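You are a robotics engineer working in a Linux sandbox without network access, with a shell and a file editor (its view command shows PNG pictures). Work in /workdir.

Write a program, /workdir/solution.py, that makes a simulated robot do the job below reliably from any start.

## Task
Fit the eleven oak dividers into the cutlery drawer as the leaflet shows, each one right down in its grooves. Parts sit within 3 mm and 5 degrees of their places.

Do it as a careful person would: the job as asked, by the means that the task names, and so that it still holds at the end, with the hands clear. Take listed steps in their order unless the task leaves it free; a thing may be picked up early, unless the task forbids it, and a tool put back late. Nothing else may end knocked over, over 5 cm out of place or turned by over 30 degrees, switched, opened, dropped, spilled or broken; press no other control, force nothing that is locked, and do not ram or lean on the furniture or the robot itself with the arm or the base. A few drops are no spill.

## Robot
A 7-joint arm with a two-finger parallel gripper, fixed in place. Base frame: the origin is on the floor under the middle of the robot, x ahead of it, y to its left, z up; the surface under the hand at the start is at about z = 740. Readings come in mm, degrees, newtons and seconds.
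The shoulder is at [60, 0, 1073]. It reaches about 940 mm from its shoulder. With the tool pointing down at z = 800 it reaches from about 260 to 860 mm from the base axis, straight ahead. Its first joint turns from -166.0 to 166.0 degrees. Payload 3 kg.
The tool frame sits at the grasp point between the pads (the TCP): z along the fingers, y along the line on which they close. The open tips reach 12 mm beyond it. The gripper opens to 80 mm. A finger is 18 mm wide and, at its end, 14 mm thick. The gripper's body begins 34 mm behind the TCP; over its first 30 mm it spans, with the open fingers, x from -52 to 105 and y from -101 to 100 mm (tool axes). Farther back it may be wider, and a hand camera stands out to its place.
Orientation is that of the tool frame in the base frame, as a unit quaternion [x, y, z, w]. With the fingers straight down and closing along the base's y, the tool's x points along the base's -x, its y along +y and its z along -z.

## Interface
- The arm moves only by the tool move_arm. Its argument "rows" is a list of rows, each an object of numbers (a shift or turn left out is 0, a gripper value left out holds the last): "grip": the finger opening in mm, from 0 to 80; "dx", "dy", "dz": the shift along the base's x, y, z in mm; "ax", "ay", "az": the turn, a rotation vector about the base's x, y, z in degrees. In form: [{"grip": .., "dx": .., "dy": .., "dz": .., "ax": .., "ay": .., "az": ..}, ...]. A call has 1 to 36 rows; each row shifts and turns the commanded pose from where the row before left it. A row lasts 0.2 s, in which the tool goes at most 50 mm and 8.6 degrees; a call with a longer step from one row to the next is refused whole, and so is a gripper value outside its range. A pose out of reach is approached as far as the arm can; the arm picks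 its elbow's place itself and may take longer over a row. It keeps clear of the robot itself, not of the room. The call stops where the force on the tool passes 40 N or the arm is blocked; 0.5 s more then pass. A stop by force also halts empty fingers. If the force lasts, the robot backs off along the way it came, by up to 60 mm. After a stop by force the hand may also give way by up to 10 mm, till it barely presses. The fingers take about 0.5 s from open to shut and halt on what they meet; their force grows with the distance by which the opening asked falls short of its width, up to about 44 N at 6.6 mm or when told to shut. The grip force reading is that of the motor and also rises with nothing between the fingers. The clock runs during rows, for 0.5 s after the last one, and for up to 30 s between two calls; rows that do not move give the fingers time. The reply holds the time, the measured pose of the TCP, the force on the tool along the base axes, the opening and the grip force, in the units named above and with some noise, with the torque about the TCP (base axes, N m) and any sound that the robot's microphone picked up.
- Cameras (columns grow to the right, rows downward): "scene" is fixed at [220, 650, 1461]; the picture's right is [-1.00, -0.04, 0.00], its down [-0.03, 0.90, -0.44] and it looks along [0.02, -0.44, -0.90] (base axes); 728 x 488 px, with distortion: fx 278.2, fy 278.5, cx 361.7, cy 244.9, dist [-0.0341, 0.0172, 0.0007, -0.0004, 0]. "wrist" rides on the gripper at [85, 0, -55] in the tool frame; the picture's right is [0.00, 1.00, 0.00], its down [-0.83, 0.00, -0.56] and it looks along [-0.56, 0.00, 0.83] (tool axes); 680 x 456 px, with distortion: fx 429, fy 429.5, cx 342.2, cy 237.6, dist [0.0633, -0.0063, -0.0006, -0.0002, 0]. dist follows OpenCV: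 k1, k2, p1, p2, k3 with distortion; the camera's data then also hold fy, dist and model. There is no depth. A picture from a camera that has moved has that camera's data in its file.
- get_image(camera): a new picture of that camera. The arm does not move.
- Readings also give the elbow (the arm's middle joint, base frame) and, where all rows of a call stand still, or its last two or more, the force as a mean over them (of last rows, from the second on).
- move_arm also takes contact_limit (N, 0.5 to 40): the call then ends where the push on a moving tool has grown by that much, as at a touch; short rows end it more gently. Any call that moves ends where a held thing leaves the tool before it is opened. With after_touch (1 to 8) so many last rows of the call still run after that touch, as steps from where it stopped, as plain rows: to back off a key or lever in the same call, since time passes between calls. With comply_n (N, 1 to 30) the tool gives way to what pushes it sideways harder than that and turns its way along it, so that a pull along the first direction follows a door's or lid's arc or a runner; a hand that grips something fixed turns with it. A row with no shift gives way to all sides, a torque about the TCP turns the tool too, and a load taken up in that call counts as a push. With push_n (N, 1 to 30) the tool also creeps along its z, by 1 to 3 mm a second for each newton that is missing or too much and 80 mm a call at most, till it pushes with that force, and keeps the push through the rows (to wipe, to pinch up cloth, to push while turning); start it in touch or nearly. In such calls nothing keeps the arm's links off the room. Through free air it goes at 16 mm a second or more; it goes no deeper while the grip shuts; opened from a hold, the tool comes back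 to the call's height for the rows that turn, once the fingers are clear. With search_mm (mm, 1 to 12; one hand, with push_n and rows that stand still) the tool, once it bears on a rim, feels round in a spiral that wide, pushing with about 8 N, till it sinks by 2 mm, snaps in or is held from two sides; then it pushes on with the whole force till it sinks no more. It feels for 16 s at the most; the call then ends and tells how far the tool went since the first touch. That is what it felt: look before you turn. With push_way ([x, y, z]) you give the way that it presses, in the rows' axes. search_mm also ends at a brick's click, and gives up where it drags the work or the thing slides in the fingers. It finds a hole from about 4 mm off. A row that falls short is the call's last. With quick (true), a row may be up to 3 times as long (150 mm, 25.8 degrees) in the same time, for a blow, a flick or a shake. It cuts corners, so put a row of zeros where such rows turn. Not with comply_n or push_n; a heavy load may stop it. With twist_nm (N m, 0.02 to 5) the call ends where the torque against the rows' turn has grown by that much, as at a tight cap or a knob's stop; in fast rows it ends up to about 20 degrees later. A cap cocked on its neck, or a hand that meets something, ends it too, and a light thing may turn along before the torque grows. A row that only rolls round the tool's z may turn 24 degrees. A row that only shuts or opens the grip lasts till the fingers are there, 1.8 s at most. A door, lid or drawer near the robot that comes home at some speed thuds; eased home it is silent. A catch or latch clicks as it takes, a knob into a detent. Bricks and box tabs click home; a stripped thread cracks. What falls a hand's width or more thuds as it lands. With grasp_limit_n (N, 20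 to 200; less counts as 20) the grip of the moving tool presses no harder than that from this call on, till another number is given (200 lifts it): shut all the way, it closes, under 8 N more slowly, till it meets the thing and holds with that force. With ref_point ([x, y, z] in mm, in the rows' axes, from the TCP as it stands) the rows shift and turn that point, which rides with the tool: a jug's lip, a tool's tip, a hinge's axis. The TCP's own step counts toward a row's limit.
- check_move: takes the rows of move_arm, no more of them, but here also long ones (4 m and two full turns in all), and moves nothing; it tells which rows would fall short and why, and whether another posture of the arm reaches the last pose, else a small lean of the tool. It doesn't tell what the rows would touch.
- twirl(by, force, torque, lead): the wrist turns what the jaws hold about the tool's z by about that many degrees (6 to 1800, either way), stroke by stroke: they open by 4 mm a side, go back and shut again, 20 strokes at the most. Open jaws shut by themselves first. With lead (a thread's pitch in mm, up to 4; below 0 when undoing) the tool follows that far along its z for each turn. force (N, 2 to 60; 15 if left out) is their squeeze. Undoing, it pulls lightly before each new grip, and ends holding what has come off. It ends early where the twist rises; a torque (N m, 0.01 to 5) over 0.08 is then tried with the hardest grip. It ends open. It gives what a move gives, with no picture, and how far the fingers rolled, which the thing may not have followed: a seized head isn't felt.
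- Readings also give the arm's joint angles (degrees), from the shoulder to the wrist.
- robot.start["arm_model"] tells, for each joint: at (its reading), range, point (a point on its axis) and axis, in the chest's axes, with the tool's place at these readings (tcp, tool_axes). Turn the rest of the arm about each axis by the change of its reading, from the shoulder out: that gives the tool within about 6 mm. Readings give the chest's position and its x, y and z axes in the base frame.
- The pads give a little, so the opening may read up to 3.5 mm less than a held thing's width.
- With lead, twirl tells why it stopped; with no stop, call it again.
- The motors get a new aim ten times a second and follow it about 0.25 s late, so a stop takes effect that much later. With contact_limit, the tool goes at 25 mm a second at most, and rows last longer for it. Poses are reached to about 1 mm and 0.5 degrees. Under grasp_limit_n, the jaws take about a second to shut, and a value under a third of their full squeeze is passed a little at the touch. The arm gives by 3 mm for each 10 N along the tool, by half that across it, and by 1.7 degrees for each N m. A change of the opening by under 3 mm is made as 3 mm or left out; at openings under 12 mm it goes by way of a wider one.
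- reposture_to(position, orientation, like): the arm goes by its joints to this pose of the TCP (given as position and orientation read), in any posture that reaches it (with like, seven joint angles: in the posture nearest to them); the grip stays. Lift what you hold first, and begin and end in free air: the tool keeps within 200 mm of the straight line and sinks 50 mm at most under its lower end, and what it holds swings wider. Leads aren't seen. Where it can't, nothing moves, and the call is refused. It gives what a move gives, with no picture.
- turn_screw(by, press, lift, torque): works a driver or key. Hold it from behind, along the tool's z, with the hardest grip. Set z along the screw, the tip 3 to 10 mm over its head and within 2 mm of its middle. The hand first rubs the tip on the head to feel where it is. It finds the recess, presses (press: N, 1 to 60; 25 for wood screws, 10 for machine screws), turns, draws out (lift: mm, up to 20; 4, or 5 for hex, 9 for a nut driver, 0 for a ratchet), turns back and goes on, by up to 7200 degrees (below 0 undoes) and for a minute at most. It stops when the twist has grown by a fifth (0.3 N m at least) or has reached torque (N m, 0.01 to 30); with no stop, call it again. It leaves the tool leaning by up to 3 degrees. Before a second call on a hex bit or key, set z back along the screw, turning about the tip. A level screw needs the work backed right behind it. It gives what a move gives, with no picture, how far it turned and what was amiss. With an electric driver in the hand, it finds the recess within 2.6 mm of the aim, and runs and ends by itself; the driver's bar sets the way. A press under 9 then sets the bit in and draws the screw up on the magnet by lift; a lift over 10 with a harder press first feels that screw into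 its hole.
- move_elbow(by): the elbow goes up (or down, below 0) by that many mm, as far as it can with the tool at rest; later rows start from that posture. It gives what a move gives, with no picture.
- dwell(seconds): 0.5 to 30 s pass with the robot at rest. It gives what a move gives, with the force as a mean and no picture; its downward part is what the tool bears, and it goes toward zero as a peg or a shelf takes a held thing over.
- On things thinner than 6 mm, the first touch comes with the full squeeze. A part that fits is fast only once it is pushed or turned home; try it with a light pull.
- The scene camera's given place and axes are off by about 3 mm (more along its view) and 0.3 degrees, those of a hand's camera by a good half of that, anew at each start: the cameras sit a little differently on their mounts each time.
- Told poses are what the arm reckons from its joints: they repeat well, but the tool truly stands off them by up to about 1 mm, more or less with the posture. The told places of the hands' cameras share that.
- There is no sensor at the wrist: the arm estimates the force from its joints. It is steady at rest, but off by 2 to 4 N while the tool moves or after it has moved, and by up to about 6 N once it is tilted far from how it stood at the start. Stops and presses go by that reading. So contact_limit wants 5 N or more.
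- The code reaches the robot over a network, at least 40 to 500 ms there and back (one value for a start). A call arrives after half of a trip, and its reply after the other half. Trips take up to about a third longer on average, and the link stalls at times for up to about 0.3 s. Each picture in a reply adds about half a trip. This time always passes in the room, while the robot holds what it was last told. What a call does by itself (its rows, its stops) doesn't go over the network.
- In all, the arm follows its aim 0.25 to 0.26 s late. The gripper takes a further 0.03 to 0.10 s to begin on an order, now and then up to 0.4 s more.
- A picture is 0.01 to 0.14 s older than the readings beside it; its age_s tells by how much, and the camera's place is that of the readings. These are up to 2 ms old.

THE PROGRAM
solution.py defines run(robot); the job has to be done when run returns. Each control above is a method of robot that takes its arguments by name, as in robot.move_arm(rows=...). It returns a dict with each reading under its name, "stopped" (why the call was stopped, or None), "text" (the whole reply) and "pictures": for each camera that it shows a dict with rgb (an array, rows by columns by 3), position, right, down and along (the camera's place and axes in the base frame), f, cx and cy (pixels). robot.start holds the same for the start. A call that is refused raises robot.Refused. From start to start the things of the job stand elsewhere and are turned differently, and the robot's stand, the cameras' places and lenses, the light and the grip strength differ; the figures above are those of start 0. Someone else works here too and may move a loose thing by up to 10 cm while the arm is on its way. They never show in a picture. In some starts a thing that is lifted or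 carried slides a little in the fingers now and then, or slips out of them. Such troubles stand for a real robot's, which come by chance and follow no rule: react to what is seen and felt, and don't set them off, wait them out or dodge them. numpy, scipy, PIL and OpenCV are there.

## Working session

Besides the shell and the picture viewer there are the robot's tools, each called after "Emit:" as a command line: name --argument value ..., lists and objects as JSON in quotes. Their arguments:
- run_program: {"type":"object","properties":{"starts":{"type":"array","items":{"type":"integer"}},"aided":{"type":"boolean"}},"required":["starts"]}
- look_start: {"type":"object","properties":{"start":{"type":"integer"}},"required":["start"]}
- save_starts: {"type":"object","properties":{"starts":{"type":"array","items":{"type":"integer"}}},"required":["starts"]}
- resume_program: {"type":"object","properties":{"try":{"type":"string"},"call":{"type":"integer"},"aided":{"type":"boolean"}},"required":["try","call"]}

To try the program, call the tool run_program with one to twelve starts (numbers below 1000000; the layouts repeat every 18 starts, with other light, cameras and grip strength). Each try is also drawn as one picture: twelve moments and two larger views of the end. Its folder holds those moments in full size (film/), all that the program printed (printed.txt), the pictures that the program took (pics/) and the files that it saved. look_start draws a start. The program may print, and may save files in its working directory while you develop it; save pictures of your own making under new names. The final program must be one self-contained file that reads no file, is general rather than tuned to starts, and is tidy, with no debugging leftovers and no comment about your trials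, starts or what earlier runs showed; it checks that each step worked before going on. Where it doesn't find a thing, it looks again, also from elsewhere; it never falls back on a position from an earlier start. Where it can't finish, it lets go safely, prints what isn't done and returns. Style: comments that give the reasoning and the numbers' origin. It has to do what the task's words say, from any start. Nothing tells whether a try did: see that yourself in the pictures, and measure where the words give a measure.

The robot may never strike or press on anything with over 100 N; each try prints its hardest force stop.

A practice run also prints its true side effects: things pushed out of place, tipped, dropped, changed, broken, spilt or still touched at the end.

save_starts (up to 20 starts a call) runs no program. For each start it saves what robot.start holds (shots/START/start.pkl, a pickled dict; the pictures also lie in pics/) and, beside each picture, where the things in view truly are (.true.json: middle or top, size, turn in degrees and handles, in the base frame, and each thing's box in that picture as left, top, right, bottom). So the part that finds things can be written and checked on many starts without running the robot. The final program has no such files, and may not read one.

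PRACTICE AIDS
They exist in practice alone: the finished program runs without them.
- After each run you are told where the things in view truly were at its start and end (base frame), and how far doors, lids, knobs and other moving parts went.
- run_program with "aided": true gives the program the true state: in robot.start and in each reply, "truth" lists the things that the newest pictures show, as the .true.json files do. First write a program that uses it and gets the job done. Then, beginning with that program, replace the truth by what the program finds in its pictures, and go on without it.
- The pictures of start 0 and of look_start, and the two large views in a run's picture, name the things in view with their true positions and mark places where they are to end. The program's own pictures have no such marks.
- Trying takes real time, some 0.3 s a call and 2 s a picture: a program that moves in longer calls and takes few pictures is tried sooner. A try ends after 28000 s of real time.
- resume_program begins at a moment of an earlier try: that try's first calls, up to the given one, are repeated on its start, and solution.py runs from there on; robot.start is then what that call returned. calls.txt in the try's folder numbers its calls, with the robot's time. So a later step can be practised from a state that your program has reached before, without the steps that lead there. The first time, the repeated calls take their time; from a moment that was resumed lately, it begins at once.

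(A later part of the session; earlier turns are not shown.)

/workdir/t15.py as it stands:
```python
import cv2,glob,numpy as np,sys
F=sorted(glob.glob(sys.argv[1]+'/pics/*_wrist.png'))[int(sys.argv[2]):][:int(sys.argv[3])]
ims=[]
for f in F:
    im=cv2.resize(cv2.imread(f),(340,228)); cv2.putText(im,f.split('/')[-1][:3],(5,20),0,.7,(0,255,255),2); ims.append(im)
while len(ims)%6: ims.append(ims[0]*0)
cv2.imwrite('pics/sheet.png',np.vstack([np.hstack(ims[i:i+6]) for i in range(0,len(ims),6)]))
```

Emit:
run_program --starts '[209,214,215,216,217,218,219,220,221,222,223,224]'

```text
start 209: the program ran to its end; ended at 865 s after 450 calls; force stops 0; side effects: none; picture: runs/055_start209/film.png
truly, at the start (base frame, mm): drawer carcass middle [291.0, 440.0, 792.0], turned -37.0 degrees; end liner middle [67.0, 812.0, 771.0], turned 43.0 degrees; end liner middle [134.0, 739.0, 771.0], turned 43.0 degrees; grooved divider middle [89.0, 787.0, 771.0], turned 43.0 degrees; three-slot divider middle [44.0, 836.0, 771.0], turned 43.0 degrees; three-slot divider middle [112.0, 763.0, 771.0], turned 43.0 degrees; two-slot divider middle [659.0, 342.0, 771.0], turned 9.0 degrees; two-slot divider middle [669.0, 277.0, 771.0], turned 9.0 degrees; two-slot divider middle [680.0, 212.0, 771.0], turned 9.0 degrees; plain divider middle [664.0, 310.0, 771.0], turned 9.0 degrees; plain divider middle [675.0, 245.0, 771.0], turned 9.0 degrees; plain divider middle [685.0, 180.0, 771.0], turned 9.0 degrees
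truly, at the end (base frame, mm): drawer carcass middle [290.0, 441.0, 792.0], turned -37.0 degrees; end liner middle [468.0, 307.0, 777.0], turned 53.0 degrees; end liner middle [143.0, 553.0, 777.0], turned -127.0 degrees; grooved divider middle [332.0, 410.0, 777.0], turned 53.0 degrees; three-slot divider middle [422.0, 342.0, 777.0], turned 53.0 degrees; three-slot divider middle [377.0, 376.0, 777.0], turned 53.0 degrees; two-slot divider middle [399.0, 358.0, 777.0], turned 143.0 degrees; two-slot divider middle [365.0, 314.0, 777.0], turned 143.0 degrees; two-slot divider middle [433.0, 403.0, 777.0], turned 143.0 degrees; plain divider middle [237.0, 481.0, 777.0], turned 143.0 degrees; plain divider middle [204.0, 436.0, 777.0], turned 143.0 degrees; plain divider middle [272.0, 526.0, 777.0], turned 143.0 degrees

start 214: the program ran to its end; ended at 886 s after 393 calls; force stops 0; side effects: none; picture: runs/055_start214/film.png
truly, at the start (base frame, mm): drawer carcass middle [469.0, 498.0, 792.0], turned -42.0 degrees; end liner middle [186.0, 782.0, 771.0], turned 53.0 degrees; end liner middle [264.0, 722.0, 771.0], turned 53.0 degrees; grooved divider middle [212.0, 762.0, 771.0], turned 53.0 degrees; three-slot divider middle [160.0, 802.0, 771.0], turned 53.0 degrees; three-slot divider middle [238.0, 742.0, 771.0], turned 53.0 degrees; two-slot divider middle [792.0, 341.0, 771.0], turned 12.0 degrees; two-slot divider middle [806.0, 277.0, 771.0], turned 12.0 degrees; two-slot divider middle [820.0, 212.0, 771.0], turned 12.0 degrees; plain divider middle [799.0, 309.0, 771.0], turned 12.0 degrees; plain divider middle [813.0, 245.0, 771.0], turned 12.0 degrees; plain divider middle [828.0, 180.0, 771.0], turned 12.0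 degrees
truly, at the end (base frame, mm): drawer carcass middle [468.0, 499.0, 792.0], turned -42.0 degrees; end liner middle [633.0, 350.0, 777.0], turned 48.0 degrees; end liner middle [331.0, 623.0, 777.0], turned -132.0 degrees; grooved divider middle [507.0, 464.0, 777.0], turned 48.0 degrees; three-slot divider middle [590.0, 388.0, 777.0], turned 48.0 degrees; three-slot divider middle [549.0, 426.0, 777.0], turned 48.0 degrees; two-slot divider middle [570.0, 407.0, 777.0], turned 138.0 degrees; two-slot divider middle [532.0, 365.0, 777.0], turned 138.0 degrees; two-slot divider middle [607.0, 448.0, 777.0], turned 138.0 degrees; plain divider middle [419.0, 544.0, 777.0], turned 138.0 degrees; plain divider middle [381.0, 502.0, 777.0], turned 138.0 degrees; plain divider middle [456.0, 585.0, 777.0], turned 138.0 degrees

start 215: the program ran to its end; ended at 807 s after 383 calls; force stops 1, the hardest at 40 N; side effects: none; picture: runs/055_start215/film.png
truly, at the start (base frame, mm): drawer carcass middle [397.0, 482.0, 792.0], turned -37.0 degrees; end liner middle [78.0, 761.0, 771.0], turned 50.0 degrees; end liner middle [154.0, 697.0, 771.0], turned 50.0 degrees; grooved divider middle [103.0, 739.0, 771.0], turned 50.0 degrees; three-slot divider middle [53.0, 782.0, 771.0], turned 50.0 degrees; three-slot divider middle [129.0, 718.0, 771.0], turned 50.0 degrees; two-slot divider middle [623.0, 235.0, 771.0], turned 10.0 degrees; two-slot divider middle [635.0, 170.0, 771.0], turned 10.0 degrees; two-slot divider middle [646.0, 105.0, 771.0], turned 10.0 degrees; plain divider middle [629.0, 202.0, 771.0], turned 10.0 degrees; plain divider middle [640.0, 137.0, 771.0], turned 10.0 degrees; plain divider middle [652.0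, 72.0, 771.0], turned 10.0 degrees
truly, at the end (base frame, mm): drawer carcass middle [396.0, 483.0, 792.0], turned -37.0 degrees; end liner middle [574.0, 350.0, 777.0], turned 53.0 degrees; end liner middle [248.0, 594.0, 777.0], turned -127.0 degrees; grooved divider middle [438.0, 452.0, 777.0], turned 53.0 degrees; three-slot divider middle [528.0, 384.0, 777.0], turned 53.0 degrees; three-slot divider middle [484.0, 418.0, 777.0], turned 53.0 degrees; two-slot divider middle [506.0, 401.0, 777.0], turned 143.0 degrees; two-slot divider middle [473.0, 356.0, 777.0], turned 143.0 degrees; two-slot divider middle [540.0, 445.0, 777.0], turned 143.0 degrees; plain divider middle [343.0, 523.0, 777.0], turned 143.0 degrees; plain divider middle [309.0, 478.0, 777.0], turned 143.0 degrees; plain divider middle [377.0, 567.0, 777.0], turned 143.0 degrees; slotted stand middle [638.0, 154.0, 749.0], turned -80.0 degrees

start 216: the program ran to its end; ended at 760 s after 399 calls; force stops 0; side effects: none; picture: runs/055_start216/film.png
truly, at the start (base frame, mm): drawer carcass middle [451.0, 436.0, 792.0], turned -43.0 degrees; end liner middle [167.0, 725.0, 771.0], turned 46.0 degrees; end liner middle [238.0, 656.0, 771.0], turned 46.0 degrees; grooved divider middle [190.0, 702.0, 771.0], turned 46.0 degrees; three-slot divider middle [143.0, 748.0, 771.0], turned 46.0 degrees; three-slot divider middle [214.0, 679.0, 771.0], turned 46.0 degrees; two-slot divider middle [611.0, 137.0, 771.0], turned 63.0 degrees; two-slot divider middle [669.0, 107.0, 771.0], turned 63.0 degrees; two-slot divider middle [728.0, 76.0, 771.0], turned 63.0 degrees; plain divider middle [640.0, 122.0, 771.0], turned 63.0 degrees; plain divider middle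 [698.0, 91.0, 771.0], turned 63.0 degrees; plain divider middle [757.0, 61.0, 771.0], turned 63.0 degrees; slotted stand middle [190.0, 702.0, 749.0], turned -44.0 degrees
truly, at the end (base frame, mm): drawer carcass middle [450.0, 437.0, 792.0], turned -43.0 degrees; end liner middle [614.0, 286.0, 777.0], turned 47.0 degrees; end liner middle [315.0, 563.0, 777.0], turned -133.0 degrees; grooved divider middle [489.0, 401.0, 777.0], turned 47.0 degrees; three-slot divider middle [572.0, 325.0, 777.0], turned 47.0 degrees; three-slot divider middle [531.0, 363.0, 777.0], turned 47.0 degrees; two-slot divider middle [551.0, 344.0, 777.0], turned 137.0 degrees; two-slot divider middle [513.0, 303.0, 777.0], turned 137.0 degrees; two-slot divider middle [589.0, 385.0, 777.0], turned 137.0 degrees; plain divider middle [402.0, 482.0, 777.0], turned 137.0 degrees; plain divider middle [364.0, 440.0, 777.0], turned 137.0 degrees; plain divider middle [440.0, 523.0, 777.0], turned 137.0 degrees

start 217: the program ran to its end; ended at 762 s after 376 calls; force stops 0; side effects: none; picture: runs/055_start217/film.png
truly, at the start (base frame, mm): drawer carcass middle [519.0, 319.0, 792.0], turned -44.0 degrees; end liner middle [255.0, 663.0, 771.0], turned 41.0 degrees; end liner middle [319.0, 588.0, 771.0], turned 41.0 degrees; grooved divider middle [276.0, 638.0, 771.0], turned 41.0 degrees; three-slot divider middle [233.0, 688.0, 771.0], turned 41.0 degrees; three-slot divider middle [298.0, 613.0, 771.0], turned 41.0 degrees; two-slot divider middle [765.0, 74.0, 771.0], turned 14.0 degrees; two-slot divider middle [781.0, 10.0, 771.0], turned 14.0 degrees; two-slot divider middle [797.0, -54.0, 771.0], turned 14.0 degrees; plain divider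 middle [773.0, 42.0, 771.0], turned 14.0 degrees; plain divider middle [789.0, -22.0, 771.0], turned 14.0 degrees; plain divider middle [805.0, -86.0, 771.0], turned 14.0 degrees; slotted stand middle [785.0, -6.0, 749.0], turned -76.0 degrees
truly, at the end (base frame, mm): drawer carcass middle [518.0, 321.0, 792.0], turned -44.0 degrees; end liner middle [679.0, 167.0, 777.0], turned 46.0 degrees; end liner middle [384.0, 449.0, 777.0], turned -134.0 degrees; grooved divider middle [556.0, 285.0, 777.0], turned 46.0 degrees; three-slot divider middle [638.0, 207.0, 777.0], turned 46.0 degrees; three-slot divider middle [597.0, 246.0, 777.0], turned 46.0 degrees; two-slot divider middle [617.0, 226.0, 777.0], turned 136.0 degrees; two-slot divider middle [579.0, 186.0, 777.0], turned 136.0 degrees; two-slot divider middle [656.0, 267.0, 777.0], turned 136.0 degrees; plain divider middle [470.0, 366.0, 777.0], turned 136.0 degrees; plain divider middle [432.0, 326.0, 777.0], turned 136.0 degrees; plain divider middle [509.0, 407.0, 777.0], turned 136.0 degrees

start 218: the program ran to its end; ended at 709 s after 379 calls; force stops 0; side effects: none; picture: runs/055_start218/film.png
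truly, at the start (base frame, mm): drawer carcass middle [420.0, 364.0, 792.0], turned -43.0 degrees; end liner middle [180.0, 708.0, 771.0], turned 41.0 degrees; end liner middle [246.0, 634.0, 771.0], turned 41.0 degrees; grooved divider middle [202.0, 683.0, 771.0], turned 41.0 degrees; three-slot divider middle [158.0, 733.0, 771.0], turned 41.0 degrees; three-slot divider middle [224.0, 659.0, 771.0], turned 41.0 degrees; two-slot divider middle [716.0, 215.0, 771.0], turned 45.0 degrees; two-slot divider middle [763.0, 168.0, 771.0], turned 45.0 degrees; two-slot divider middle [809.0, 121.0, 771.0], turned 45.0 degrees; plain divider middle [740.0, 192.0, 771.0], turned 45.0 degrees; plain divider middle [786.0, 145.0, 771.0], turned 45.0 degrees; plain divider middle [832.0, 98.0, 771.0], turned 45.0 degrees; slotted stand middle [202.0, 683.0, 749.0], turned -49.0 degrees
truly, at the end (base frame, mm): drawer carcass middle [419.0, 365.0, 792.0], turned -43.0 degrees; end liner middle [581.0, 212.0, 777.0], turned 47.0 degrees; end liner middle [285.0, 492.0, 777.0], turned -133.0 degrees; grooved divider middle [457.0, 329.0, 777.0], turned 47.0 degrees; three-slot divider middle [539.0, 252.0, 777.0], turned 47.0 degrees; three-slot divider middle [498.0, 290.0, 777.0], turned 47.0 degrees; two-slot divider middle [519.0, 270.0, 777.0], turned 137.0 degrees; two-slot divider middle [481.0, 230.0, 777.0], turned 137.0 degrees; two-slot divider middle [557.0, 311.0, 777.0], turned 137.0 degrees; plain divider middle [371.0, 410.0, 777.0], turned 137.0 degrees; plain divider middle [333.0, 369.0, 777.0], turned 137.0 degrees; plain divider middle [410.0, 452.0, 777.0], turned 137.0 degrees

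start 219: the program ran to its end; ended at 707 s after 379 calls; force stops 0; side effects: none; picture: runs/055_start219/film.png
truly, at the start (base frame, mm): drawer carcass middle [474.0, 261.0, 792.0], turned -38.0 degrees; end liner middle [217.0, 598.0, 771.0], turned 64.0 degrees; end liner middle [307.0, 555.0, 771.0], turned 64.0 degrees; grooved divider middle [247.0, 584.0, 771.0], turned 64.0 degrees; three-slot divider middle [188.0, 612.0, 771.0], turned 64.0 degrees; three-slot divider middle [277.0, 569.0, 771.0], turned 64.0 degrees; two-slot divider middle [792.0, 143.0, 771.0], turned 30.0 degrees; two-slot divider middle [825.0, 86.0, 771.0], turned 30.0 degrees; two-slot divider middle [858.0, 29.0, 771.0], turned 30.0 degrees; plain divider middle [808.0, 114.0, 771.0], turned 30.0 degrees; plain divider middle [841.0, 57.0, 771.0], turned 30.0 degrees; plain divider middle [875.0, 0.0, 771.0], turned 30.0 degrees
truly, at the end (base frame, mm): drawer carcass middle [474.0, 262.0, 792.0], turned -38.0 degrees; end liner middle [648.0, 125.0, 777.0], turned 52.0 degrees; end liner middle [328.0, 377.0, 777.0], turned -128.0 degrees; grooved divider middle [515.0, 230.0, 777.0], turned 52.0 degrees; three-slot divider middle [603.0, 160.0, 777.0], turned 52.0 degrees; three-slot divider middle [559.0, 194.0, 777.0], turned 52.0 degrees; two-slot divider middle [581.0, 177.0, 777.0], turned 142.0 degrees; two-slot divider middle [547.0, 133.0, 777.0], turned 142.0 degrees; two-slot divider middle [616.0, 221.0, 777.0], turned 142.0 degrees; plain divider middle [422.0, 303.0, 777.0], turned 142.0 degrees; plain divider middle [387.0, 259.0, 777.0], turned 142.0 degrees; plain divider middle [456.0, 347.0, 777.0], turned 142.0 degrees

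start 220: the program ran to its end; ended at 761 s after 395 calls; force stops 0; side effects: none; picture: runs/055_start220/film.png
truly, at the start (base frame, mm): drawer carcass middle [359.0, 360.0, 792.0], turned -46.0 degrees; end liner middle [61.0, 671.0, 771.0], turned 34.0 degrees; end liner middle [117.0, 588.0, 771.0], turned 34.0 degrees; grooved divider middle [80.0, 643.0, 771.0], turned 34.0 degrees; three-slot divider middle [43.0, 698.0, 771.0], turned 34.0 degrees; three-slot divider middle [98.0, 616.0, 771.0], turned 34.0 degrees; two-slot divider middle [587.0, 167.0, 771.0], turned 38.0 degrees; two-slot divider middle [628.0, 115.0, 771.0], turned 38.0 degrees; two-slot divider middle [668.0, 63.0, 771.0], turned 38.0 degrees; plain divider middle [607.0, 141.0, 771.0], turned 38.0 degrees; plain divider middle [648.0, 89.0, 771.0], turned 38.0 degrees; plain divider middle [689.0, 37.0, 771.0], turned 38.0 degrees; slotted stand middle [638.0, 102.0, 749.0], turned -52.0 degrees
truly, at the end (base frame, mm): drawer carcass middle [359.0, 361.0, 792.0], turned -46.0 degrees; end liner middle [514.0, 202.0, 777.0], turned 44.0 degrees; end liner middle [229.0, 494.0, 777.0], turned -136.0 degrees; grooved divider middle [395.0, 324.0, 777.0], turned 44.0 degrees; three-slot divider middle [474.0, 243.0, 777.0], turned 45.0 degrees; three-slot divider middle [435.0, 283.0, 777.0], turned 44.0 degrees; two-slot divider middle [455.0, 263.0, 777.0], turned 134.0 degrees; two-slot divider middle [414.0, 224.0, 777.0], turned 134.0 degrees; two-slot divider middle [494.0, 302.0, 777.0], turned 134.0 degrees; plain divider middle [312.0, 408.0, 777.0], turned 134.0 degrees; plain divider middle [272.0, 369.0, 777.0], turned 134.0 degrees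; plain divider middle [353.0, 447.0, 777.0], turned 134.0 degrees; leaflet middle [555.0, 610.0, 873.0], turned -38.0 degrees; slotted stand middle [80.0, 643.0, 749.0], turned -56.0 degrees

start 221: the program ran to its end; ended at 945 s after 415 calls; force stops 0; side effects: none; picture: runs/055_start221/film.png
truly, at the start (base frame, mm): drawer carcass middle [516.0, 443.0, 792.0], turned -46.0 degrees; end liner middle [189.0, 733.0, 771.0], turned 64.0 degrees; end liner middle [278.0, 690.0, 771.0], turned 64.0 degrees; grooved divider middle [218.0, 719.0, 771.0], turned 64.0 degrees; three-slot divider middle [159.0, 747.0, 771.0], turned 64.0 degrees; three-slot divider middle [248.0, 704.0, 771.0], turned 64.0 degrees; two-slot divider middle [695.0, 210.0, 771.0], turned 50.0 degrees; two-slot divider middle [745.0, 167.0, 771.0], turned 50.0 degrees; two-slot divider middle [795.0, 124.0, 771.0], turned 50.0 degrees; plain divider middle [720.0, 189.0, 771.0], turned 50.0 degrees; plain divider middle [770.0, 146.0, 771.0], turned 50.0 degrees; plain divider middle [821.0, 103.0, 771.0], turned 50.0 degrees
truly, at the end (base frame, mm): drawer carcass middle [515.0, 444.0, 792.0], turned -47.0 degrees; end liner middle [668.0, 282.0, 777.0], turned 44.0 degrees; end liner middle [388.0, 578.0, 777.0], turned -137.0 degrees; grooved divider middle [551.0, 405.0, 777.0], turned 43.0 degrees; three-slot divider middle [628.0, 324.0, 777.0], turned 43.0 degrees; three-slot divider middle [590.0, 364.0, 777.0], turned 43.0 degrees; two-slot divider middle [609.0, 344.0, 777.0], turned 133.0 degrees; two-slot divider middle [569.0, 305.0, 777.0], turned 133.0 degrees; two-slot divider middle [650.0, 382.0, 777.0], turned 133.0 degrees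; plain divider middle [469.0, 492.0, 777.0], turned 133.0 degrees; plain divider middle [429.0, 453.0, 777.0], turned 133.0 degrees; plain divider middle [510.0, 530.0, 777.0], turned 133.0 degrees; slotted stand middle [758.0, 157.0, 749.0], turned -41.0 degrees

start 222: the program ran to its end; ended at 855 s after 433 calls; force stops 0; side effects: none; picture: runs/055_start222/film.png
truly, at the start (base frame, mm): drawer carcass middle [447.0, 289.0, 792.0], turned -45.0 degrees; end liner middle [178.0, 589.0, 771.0], turned 50.0 degrees; end liner middle [253.0, 525.0, 771.0], turned 50.0 degrees; grooved divider middle [203.0, 567.0, 771.0], turned 50.0 degrees; three-slot divider middle [153.0, 610.0, 771.0], turned 50.0 degrees; three-slot divider middle [228.0, 546.0, 771.0], turned 50.0 degrees; two-slot divider middle [707.0, 108.0, 771.0], turned 67.0 degrees; two-slot divider middle [767.0, 82.0, 771.0], turned 67.0 degrees; two-slot divider middle [828.0, 56.0, 771.0], turned 67.0 degrees; plain divider middle [737.0, 95.0, 771.0], turned 67.0 degrees; plain divider middle [798.0, 69.0, 771.0], turned 67.0 degrees; plain divider middle [858.0, 43.0, 771.0], turned 67.0 degrees; slotted stand middle [203.0, 567.0, 749.0], turned -40.0 degrees
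truly, at the end (base frame, mm): drawer carcass middle [446.0, 290.0, 792.0], turned -45.0 degrees; end liner middle [604.0, 134.0, 777.0], turned 45.0 degrees; end liner middle [315.0, 421.0, 777.0], turned -135.0 degrees; grooved divider middle [483.0, 253.0, 777.0], turned 45.0 degrees; three-slot divider middle [563.0, 174.0, 777.0], turned 45.0 degrees; three-slot divider middle [524.0, 213.0, 777.0], turned 45.0 degrees; two-slot divider middle [543.0, 194.0, 777.0], turned 135.0 degrees; two-slot divider middle [504.0, 154.0, 777.0], turned 135.0 degrees; two-slot divider middle [583.0, 233.0, 777.0], turned 135.0 degrees; plain divider middle [399.0, 337.0, 777.0], turned 135.0 degrees; plain divider middle [360.0, 297.0, 777.0], turned 135.0 degrees; plain divider middle [438.0, 376.0, 777.0], turned 135.0 degrees

start 223: the program ran to its end; ended at 853 s after 440 calls; force stops 0; side effects: none; picture: runs/055_start223/film.png
truly, at the start (base frame, mm): drawer carcass middle [400.0, 419.0, 792.0], turned -38.0 degrees; end liner middle [123.0, 733.0, 771.0], turned 31.0 degrees; end liner middle [174.0, 648.0, 771.0], turned 31.0 degrees; grooved divider middle [140.0, 705.0, 771.0], turned 31.0 degrees; three-slot divider middle [107.0, 762.0, 771.0], turned 31.0 degrees; three-slot divider middle [157.0, 677.0, 771.0], turned 31.0 degrees; two-slot divider middle [601.0, 157.0, 771.0], turned 66.0 degrees; two-slot divider middle [662.0, 131.0, 771.0], turned 66.0 degrees; two-slot divider middle [722.0, 104.0, 771.0], turned 66.0 degrees; plain divider middle [632.0, 144.0, 771.0], turned 66.0 degrees; plain divider middle [692.0, 117.0, 771.0], turned 66.0 degrees; plain divider middle [752.0, 91.0, 771.0], turned 66.0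 degrees; slotted stand middle [140.0, 705.0, 749.0], turned -59.0 degrees
truly, at the end (base frame, mm): drawer carcass middle [400.0, 420.0, 792.0], turned -38.0 degrees; end liner middle [574.0, 282.0, 777.0], turned 52.0 degrees; end liner middle [254.0, 535.0, 777.0], turned -128.0 degrees; grooved divider middle [441.0, 388.0, 777.0], turned 52.0 degrees; three-slot divider middle [529.0, 318.0, 777.0], turned 52.0 degrees; three-slot divider middle [485.0, 352.0, 777.0], turned 52.0 degrees; two-slot divider middle [507.0, 335.0, 777.0], turned 142.0 degrees; two-slot divider middle [472.0, 291.0, 777.0], turned 142.0 degrees; two-slot divider middle [542.0, 379.0, 777.0], turned 142.0 degrees; plain divider middle [348.0, 461.0, 777.0], turned 142.0 degrees; plain divider middle [313.0, 417.0, 777.0], turned 142.0 degrees; plain divider middle [382.0, 504.0, 777.0], turned 142.0 degrees

start 224: the program ran to its end; ended at 857 s after 399 calls; force stops 0; side effects: none; picture: runs/055_start224/film.png
truly, at the start (base frame, mm): drawer carcass middle [392.0, 411.0, 792.0], turned -46.0 degrees; end liner middle [81.0, 702.0, 771.0], turned 59.0 degrees; end liner middle [166.0, 651.0, 771.0], turned 59.0 degrees; grooved divider middle [109.0, 685.0, 771.0], turned 59.0 degrees; three-slot divider middle [53.0, 719.0, 771.0], turned 59.0 degrees; three-slot divider middle [137.0, 668.0, 771.0], turned 59.0 degrees; two-slot divider middle [656.0, 252.0, 771.0], turned 49.0 degrees; two-slot divider middle [705.0, 208.0, 771.0], turned 49.0 degrees; two-slot divider middle [755.0, 165.0, 771.0], turned 49.0 degrees; plain divider middle [681.0, 230.0, 771.0], turned 49.0 degrees; plain divider middle [730.0, 186.0, 771.0],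 turned 49.0 degrees; plain divider middle [780.0, 143.0, 771.0], turned 49.0 degrees; slotted stand middle [109.0, 685.0, 749.0], turned -31.0 degrees
truly, at the end (base frame, mm): drawer carcass middle [391.0, 412.0, 792.0], turned -46.0 degrees; end liner middle [546.0, 253.0, 777.0], turned 44.0 degrees; end liner middle [261.0, 545.0, 777.0], turned -136.0 degrees; grooved divider middle [427.0, 374.0, 777.0], turned 44.0 degrees; three-slot divider middle [506.0, 293.0, 777.0], turned -136.0 degrees; three-slot divider middle [467.0, 333.0, 777.0], turned 44.0 degrees; two-slot divider middle [486.0, 314.0, 777.0], turned 134.0 degrees; two-slot divider middle [446.0, 274.0, 777.0], turned 134.0 degrees; two-slot divider middle [526.0, 352.0, 777.0], turned 134.0 degrees; plain divider middle [344.0, 460.0, 777.0], turned 134.0 degrees; plain divider middle [304.0, 420.0, 777.0], turned 134.0 degrees; plain divider middle [385.0, 498.0, 777.0], turned 134.0 degrees
```

```bash
cd /workdir; cp -r runs/055_* data/; cat runs/055_*/printed.txt; cat > t23.py <<'E'
import numpy as np
R={209:"290 441 -37 468 307 143 553 332 410 422 342 377 376 399 358 365 314 433 403 237 481 204 436 272 526",
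214:"468 499 -42 633 350 331 623 507 464 590 388 549 426 570 407 532 365 607 448 419 544 381 502 456 585",
215:"396 483 -37 574 350 248 594 438 452 528 384 484 418 506 401 473 356 540 445 343 523 309 478 377 567",
216:"450 437 -43 614 286 315 563 489 401 572 325 531 363 551 344 513 303 589 385 402 482 364 440 440 523",
217:"518 321 -44 679 167 384 449 556 285 638 207 597 246 617 226 579 186 656 267 470 366 432 326 509 407",
218:"419 365 -43 581 212 285 492 457 329 539 252 498 290 519 270 481 230 557 311 371 410 333 369 410 452",
219:"474 262 -38 648 125 328 377 515 230 603 160 559 194 581 177 547 133 616 221 422 303 387 259 456 347",
220:"359 361 -46 514 202 229 494 395 324 474 243 435 283 455 263 414 224 494 302 312 408 272 369 353 447",
221:"515 444 -47 668 282 388 578 551 405 628 324 590 364 609 344 569 305 650 382 469 492 429 453 510 530",
222:"446 290 -45 604 134 315 421 483 253 563 174 524 213 543 194 504 154 583 233 399 337 360 297 438 376",
223:"400 420 -38 574 282 254 535 441 388 529 318 485 352 507 335 472 291 542 379 348 461 313 417 382 504",
224:"391 412 -46 546 253 261 545 427 374 506 293 467 333 486 314 446 274 526 352 344 460 304 420 385 498"}
# places along the drawer from its box's middle, which lies 18.5 mm behind the middle of the whole carcass
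P=np.array([(203.6,0),(-203.6,0),(33.4,0),(146.4,0),(90.4,0),(118.5,0),(118.5,-56),(118.5,56),(-85.1,0),(-85.1,-56),(-85.1,56)])+(18.5,0)
for k,s in R.items():
    v=np.array(s.split(),float); best=9
    for a in np.radians(v[2]+np.linspace(-.5,.5,11)):   # the turn is told in whole degrees
        q=(v[3:].reshape(-1,2)-v[:2])@np.array([[np.cos(a),-np.sin(a)],[np.sin(a),np.cos(a)]])
        best=min(best,np.linalg.norm(q-P,axis=1).max())
    print(k,round(best,1),end=' | ')
E
python t23.py; echo; for d in runs/055_*; do echo -n "$(basename $d) pics $(ls $d/pics/*wrist.png | wc -l); "; done; echo; grep -v -E '^[0-9]+ [0-9.]+ s [a-z_]+$' runs/055_*/calls.txt | head; python t15.py runs/055_start215 10 60; python - <<'E'
import cv2
im=cv2.imread('/workdir/pics/sheet.png'); cv2.imwrite('/workdir/pics/sheet.png',cv2.resize(im,None,fx=.7,fy=.7,interpolation=cv2.INTER_AREA))
E
```

```text
209 1.2 | 214 0.6 | 215 1.1 | 216 1.4 | 217 1.0 | 218 1.3 | 219 0.8 | 220 0.9 | 221 1.3 | 222 0.8 | 223 1.2 | 224 1.1 | 
055_start209 pics 87; 055_start214 pics 74; 055_start215 pics 73; 055_start216 pics 76; 055_start217 pics 72; 055_start218 pics 71; 055_start219 pics 71; 055_start220 pics 71; 055_start221 pics 81; 055_start222 pics 86; 055_start223 pics 87; 055_start224 pics 76; 
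```

View /workdir/runs/055_start215/film.png

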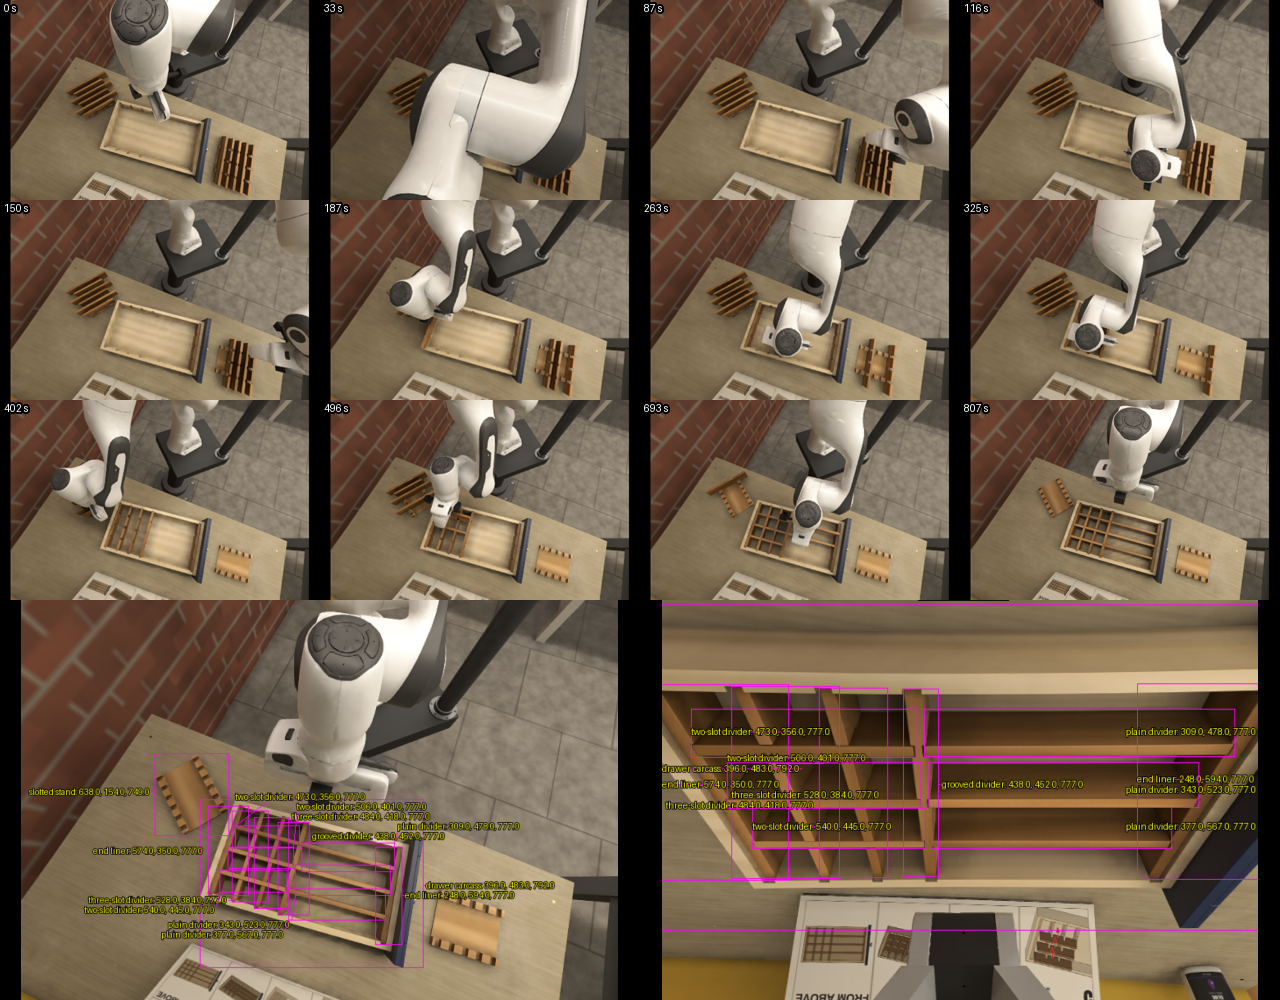

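View /workdir/pics/sheet.png

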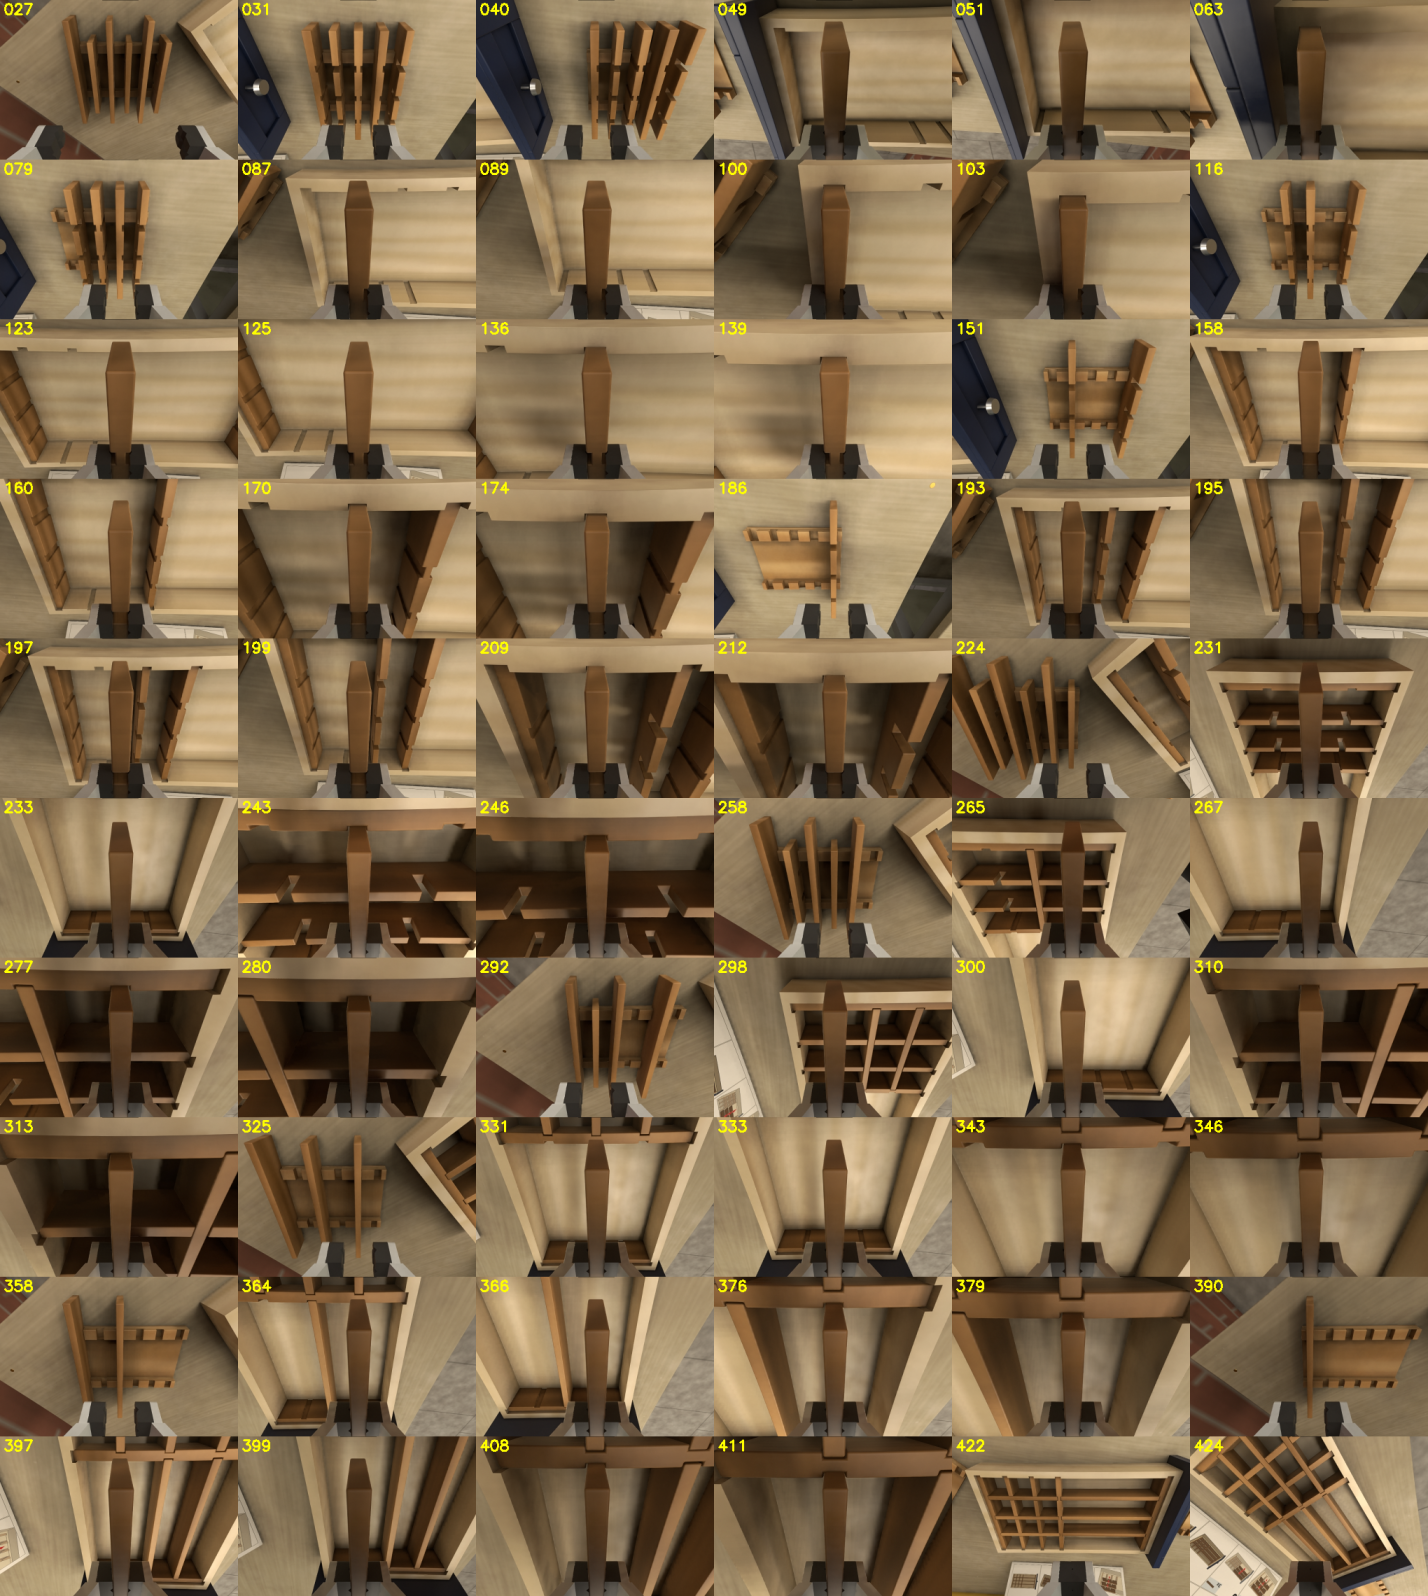

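```bash
cd /workdir; cat > t24.py <<'E'
import glob,cv2,numpy as np
ims=[]
for d in sorted(glob.glob('runs/055_*')):
    C=[l.split()[-1] for l in open(d+'/calls.txt')]; F=sorted(glob.glob(d+'/pics/*_wrist.png'))
    G=[i for i,c in enumerate(C) if c=='get_image']; off=len(F)-len(G)
    runs=[[0]]
    for k in range(1,len(G)):
        if G[k]-G[k-1]<=4 and (G[k]-G[k-1]==2 or 'reposture_to' in C[G[k-1]:G[k]]): runs[-1].append(k)
        else: runs.append([k])
    S=[r for r in runs if len(r)>=4 and 12<r[0] and r[-1]<len(G)-1]
    print(d[-3:],off,[(r[0],len(r)) for r in S])
    for r in S:
        f=F[r[-2]+off]; im=cv2.resize(cv2.imread(f),(340,228)); cv2.putText(im,d[-3:]+' '+f.split('/')[-1][:3],(5,20),0,.7,(0,255,255),2); ims.append(im)
while len(ims)%4: ims.append(ims[0]*0)
cv2.imwrite('pics/sheet.png',np.vstack([np.hstack(ims[i:i+4]) for i in range(0,len(ims),4)]))
E
python t24.py; cmp solution.py v/final_f.py && cmp solution.py runs/055_start224/solution.py && echo "solution.py is the tested file"; grep -n -i -E "start [0-9]|trial|earlier run|debug|TODO" solution.py
```

```text
209 1 [(31, 5), (46, 6)]
214 1 []
215 1 [(31, 4)]
216 1 [(21, 5)]
217 1 [(25, 4)]
218 1 []
219 1 []
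220 1 []
221 1 [(17, 5)]
222 1 [(41, 6), (65, 6)]
223 1 [(30, 4), (60, 6)]
224 1 [(31, 5)]
solution.py is the tested file
1526:            """The fingertips start 6 mm behind the board and have to cover some of its end face."""
```

View /workdir/pics/sheet.png

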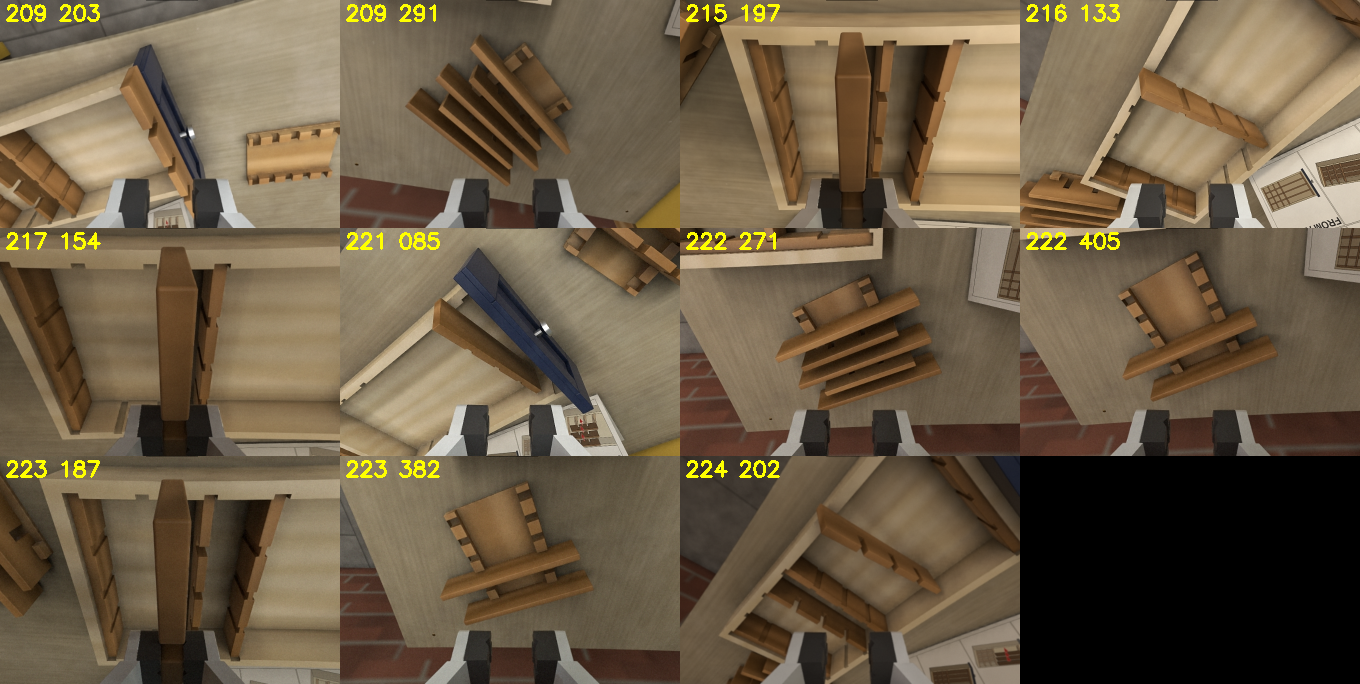

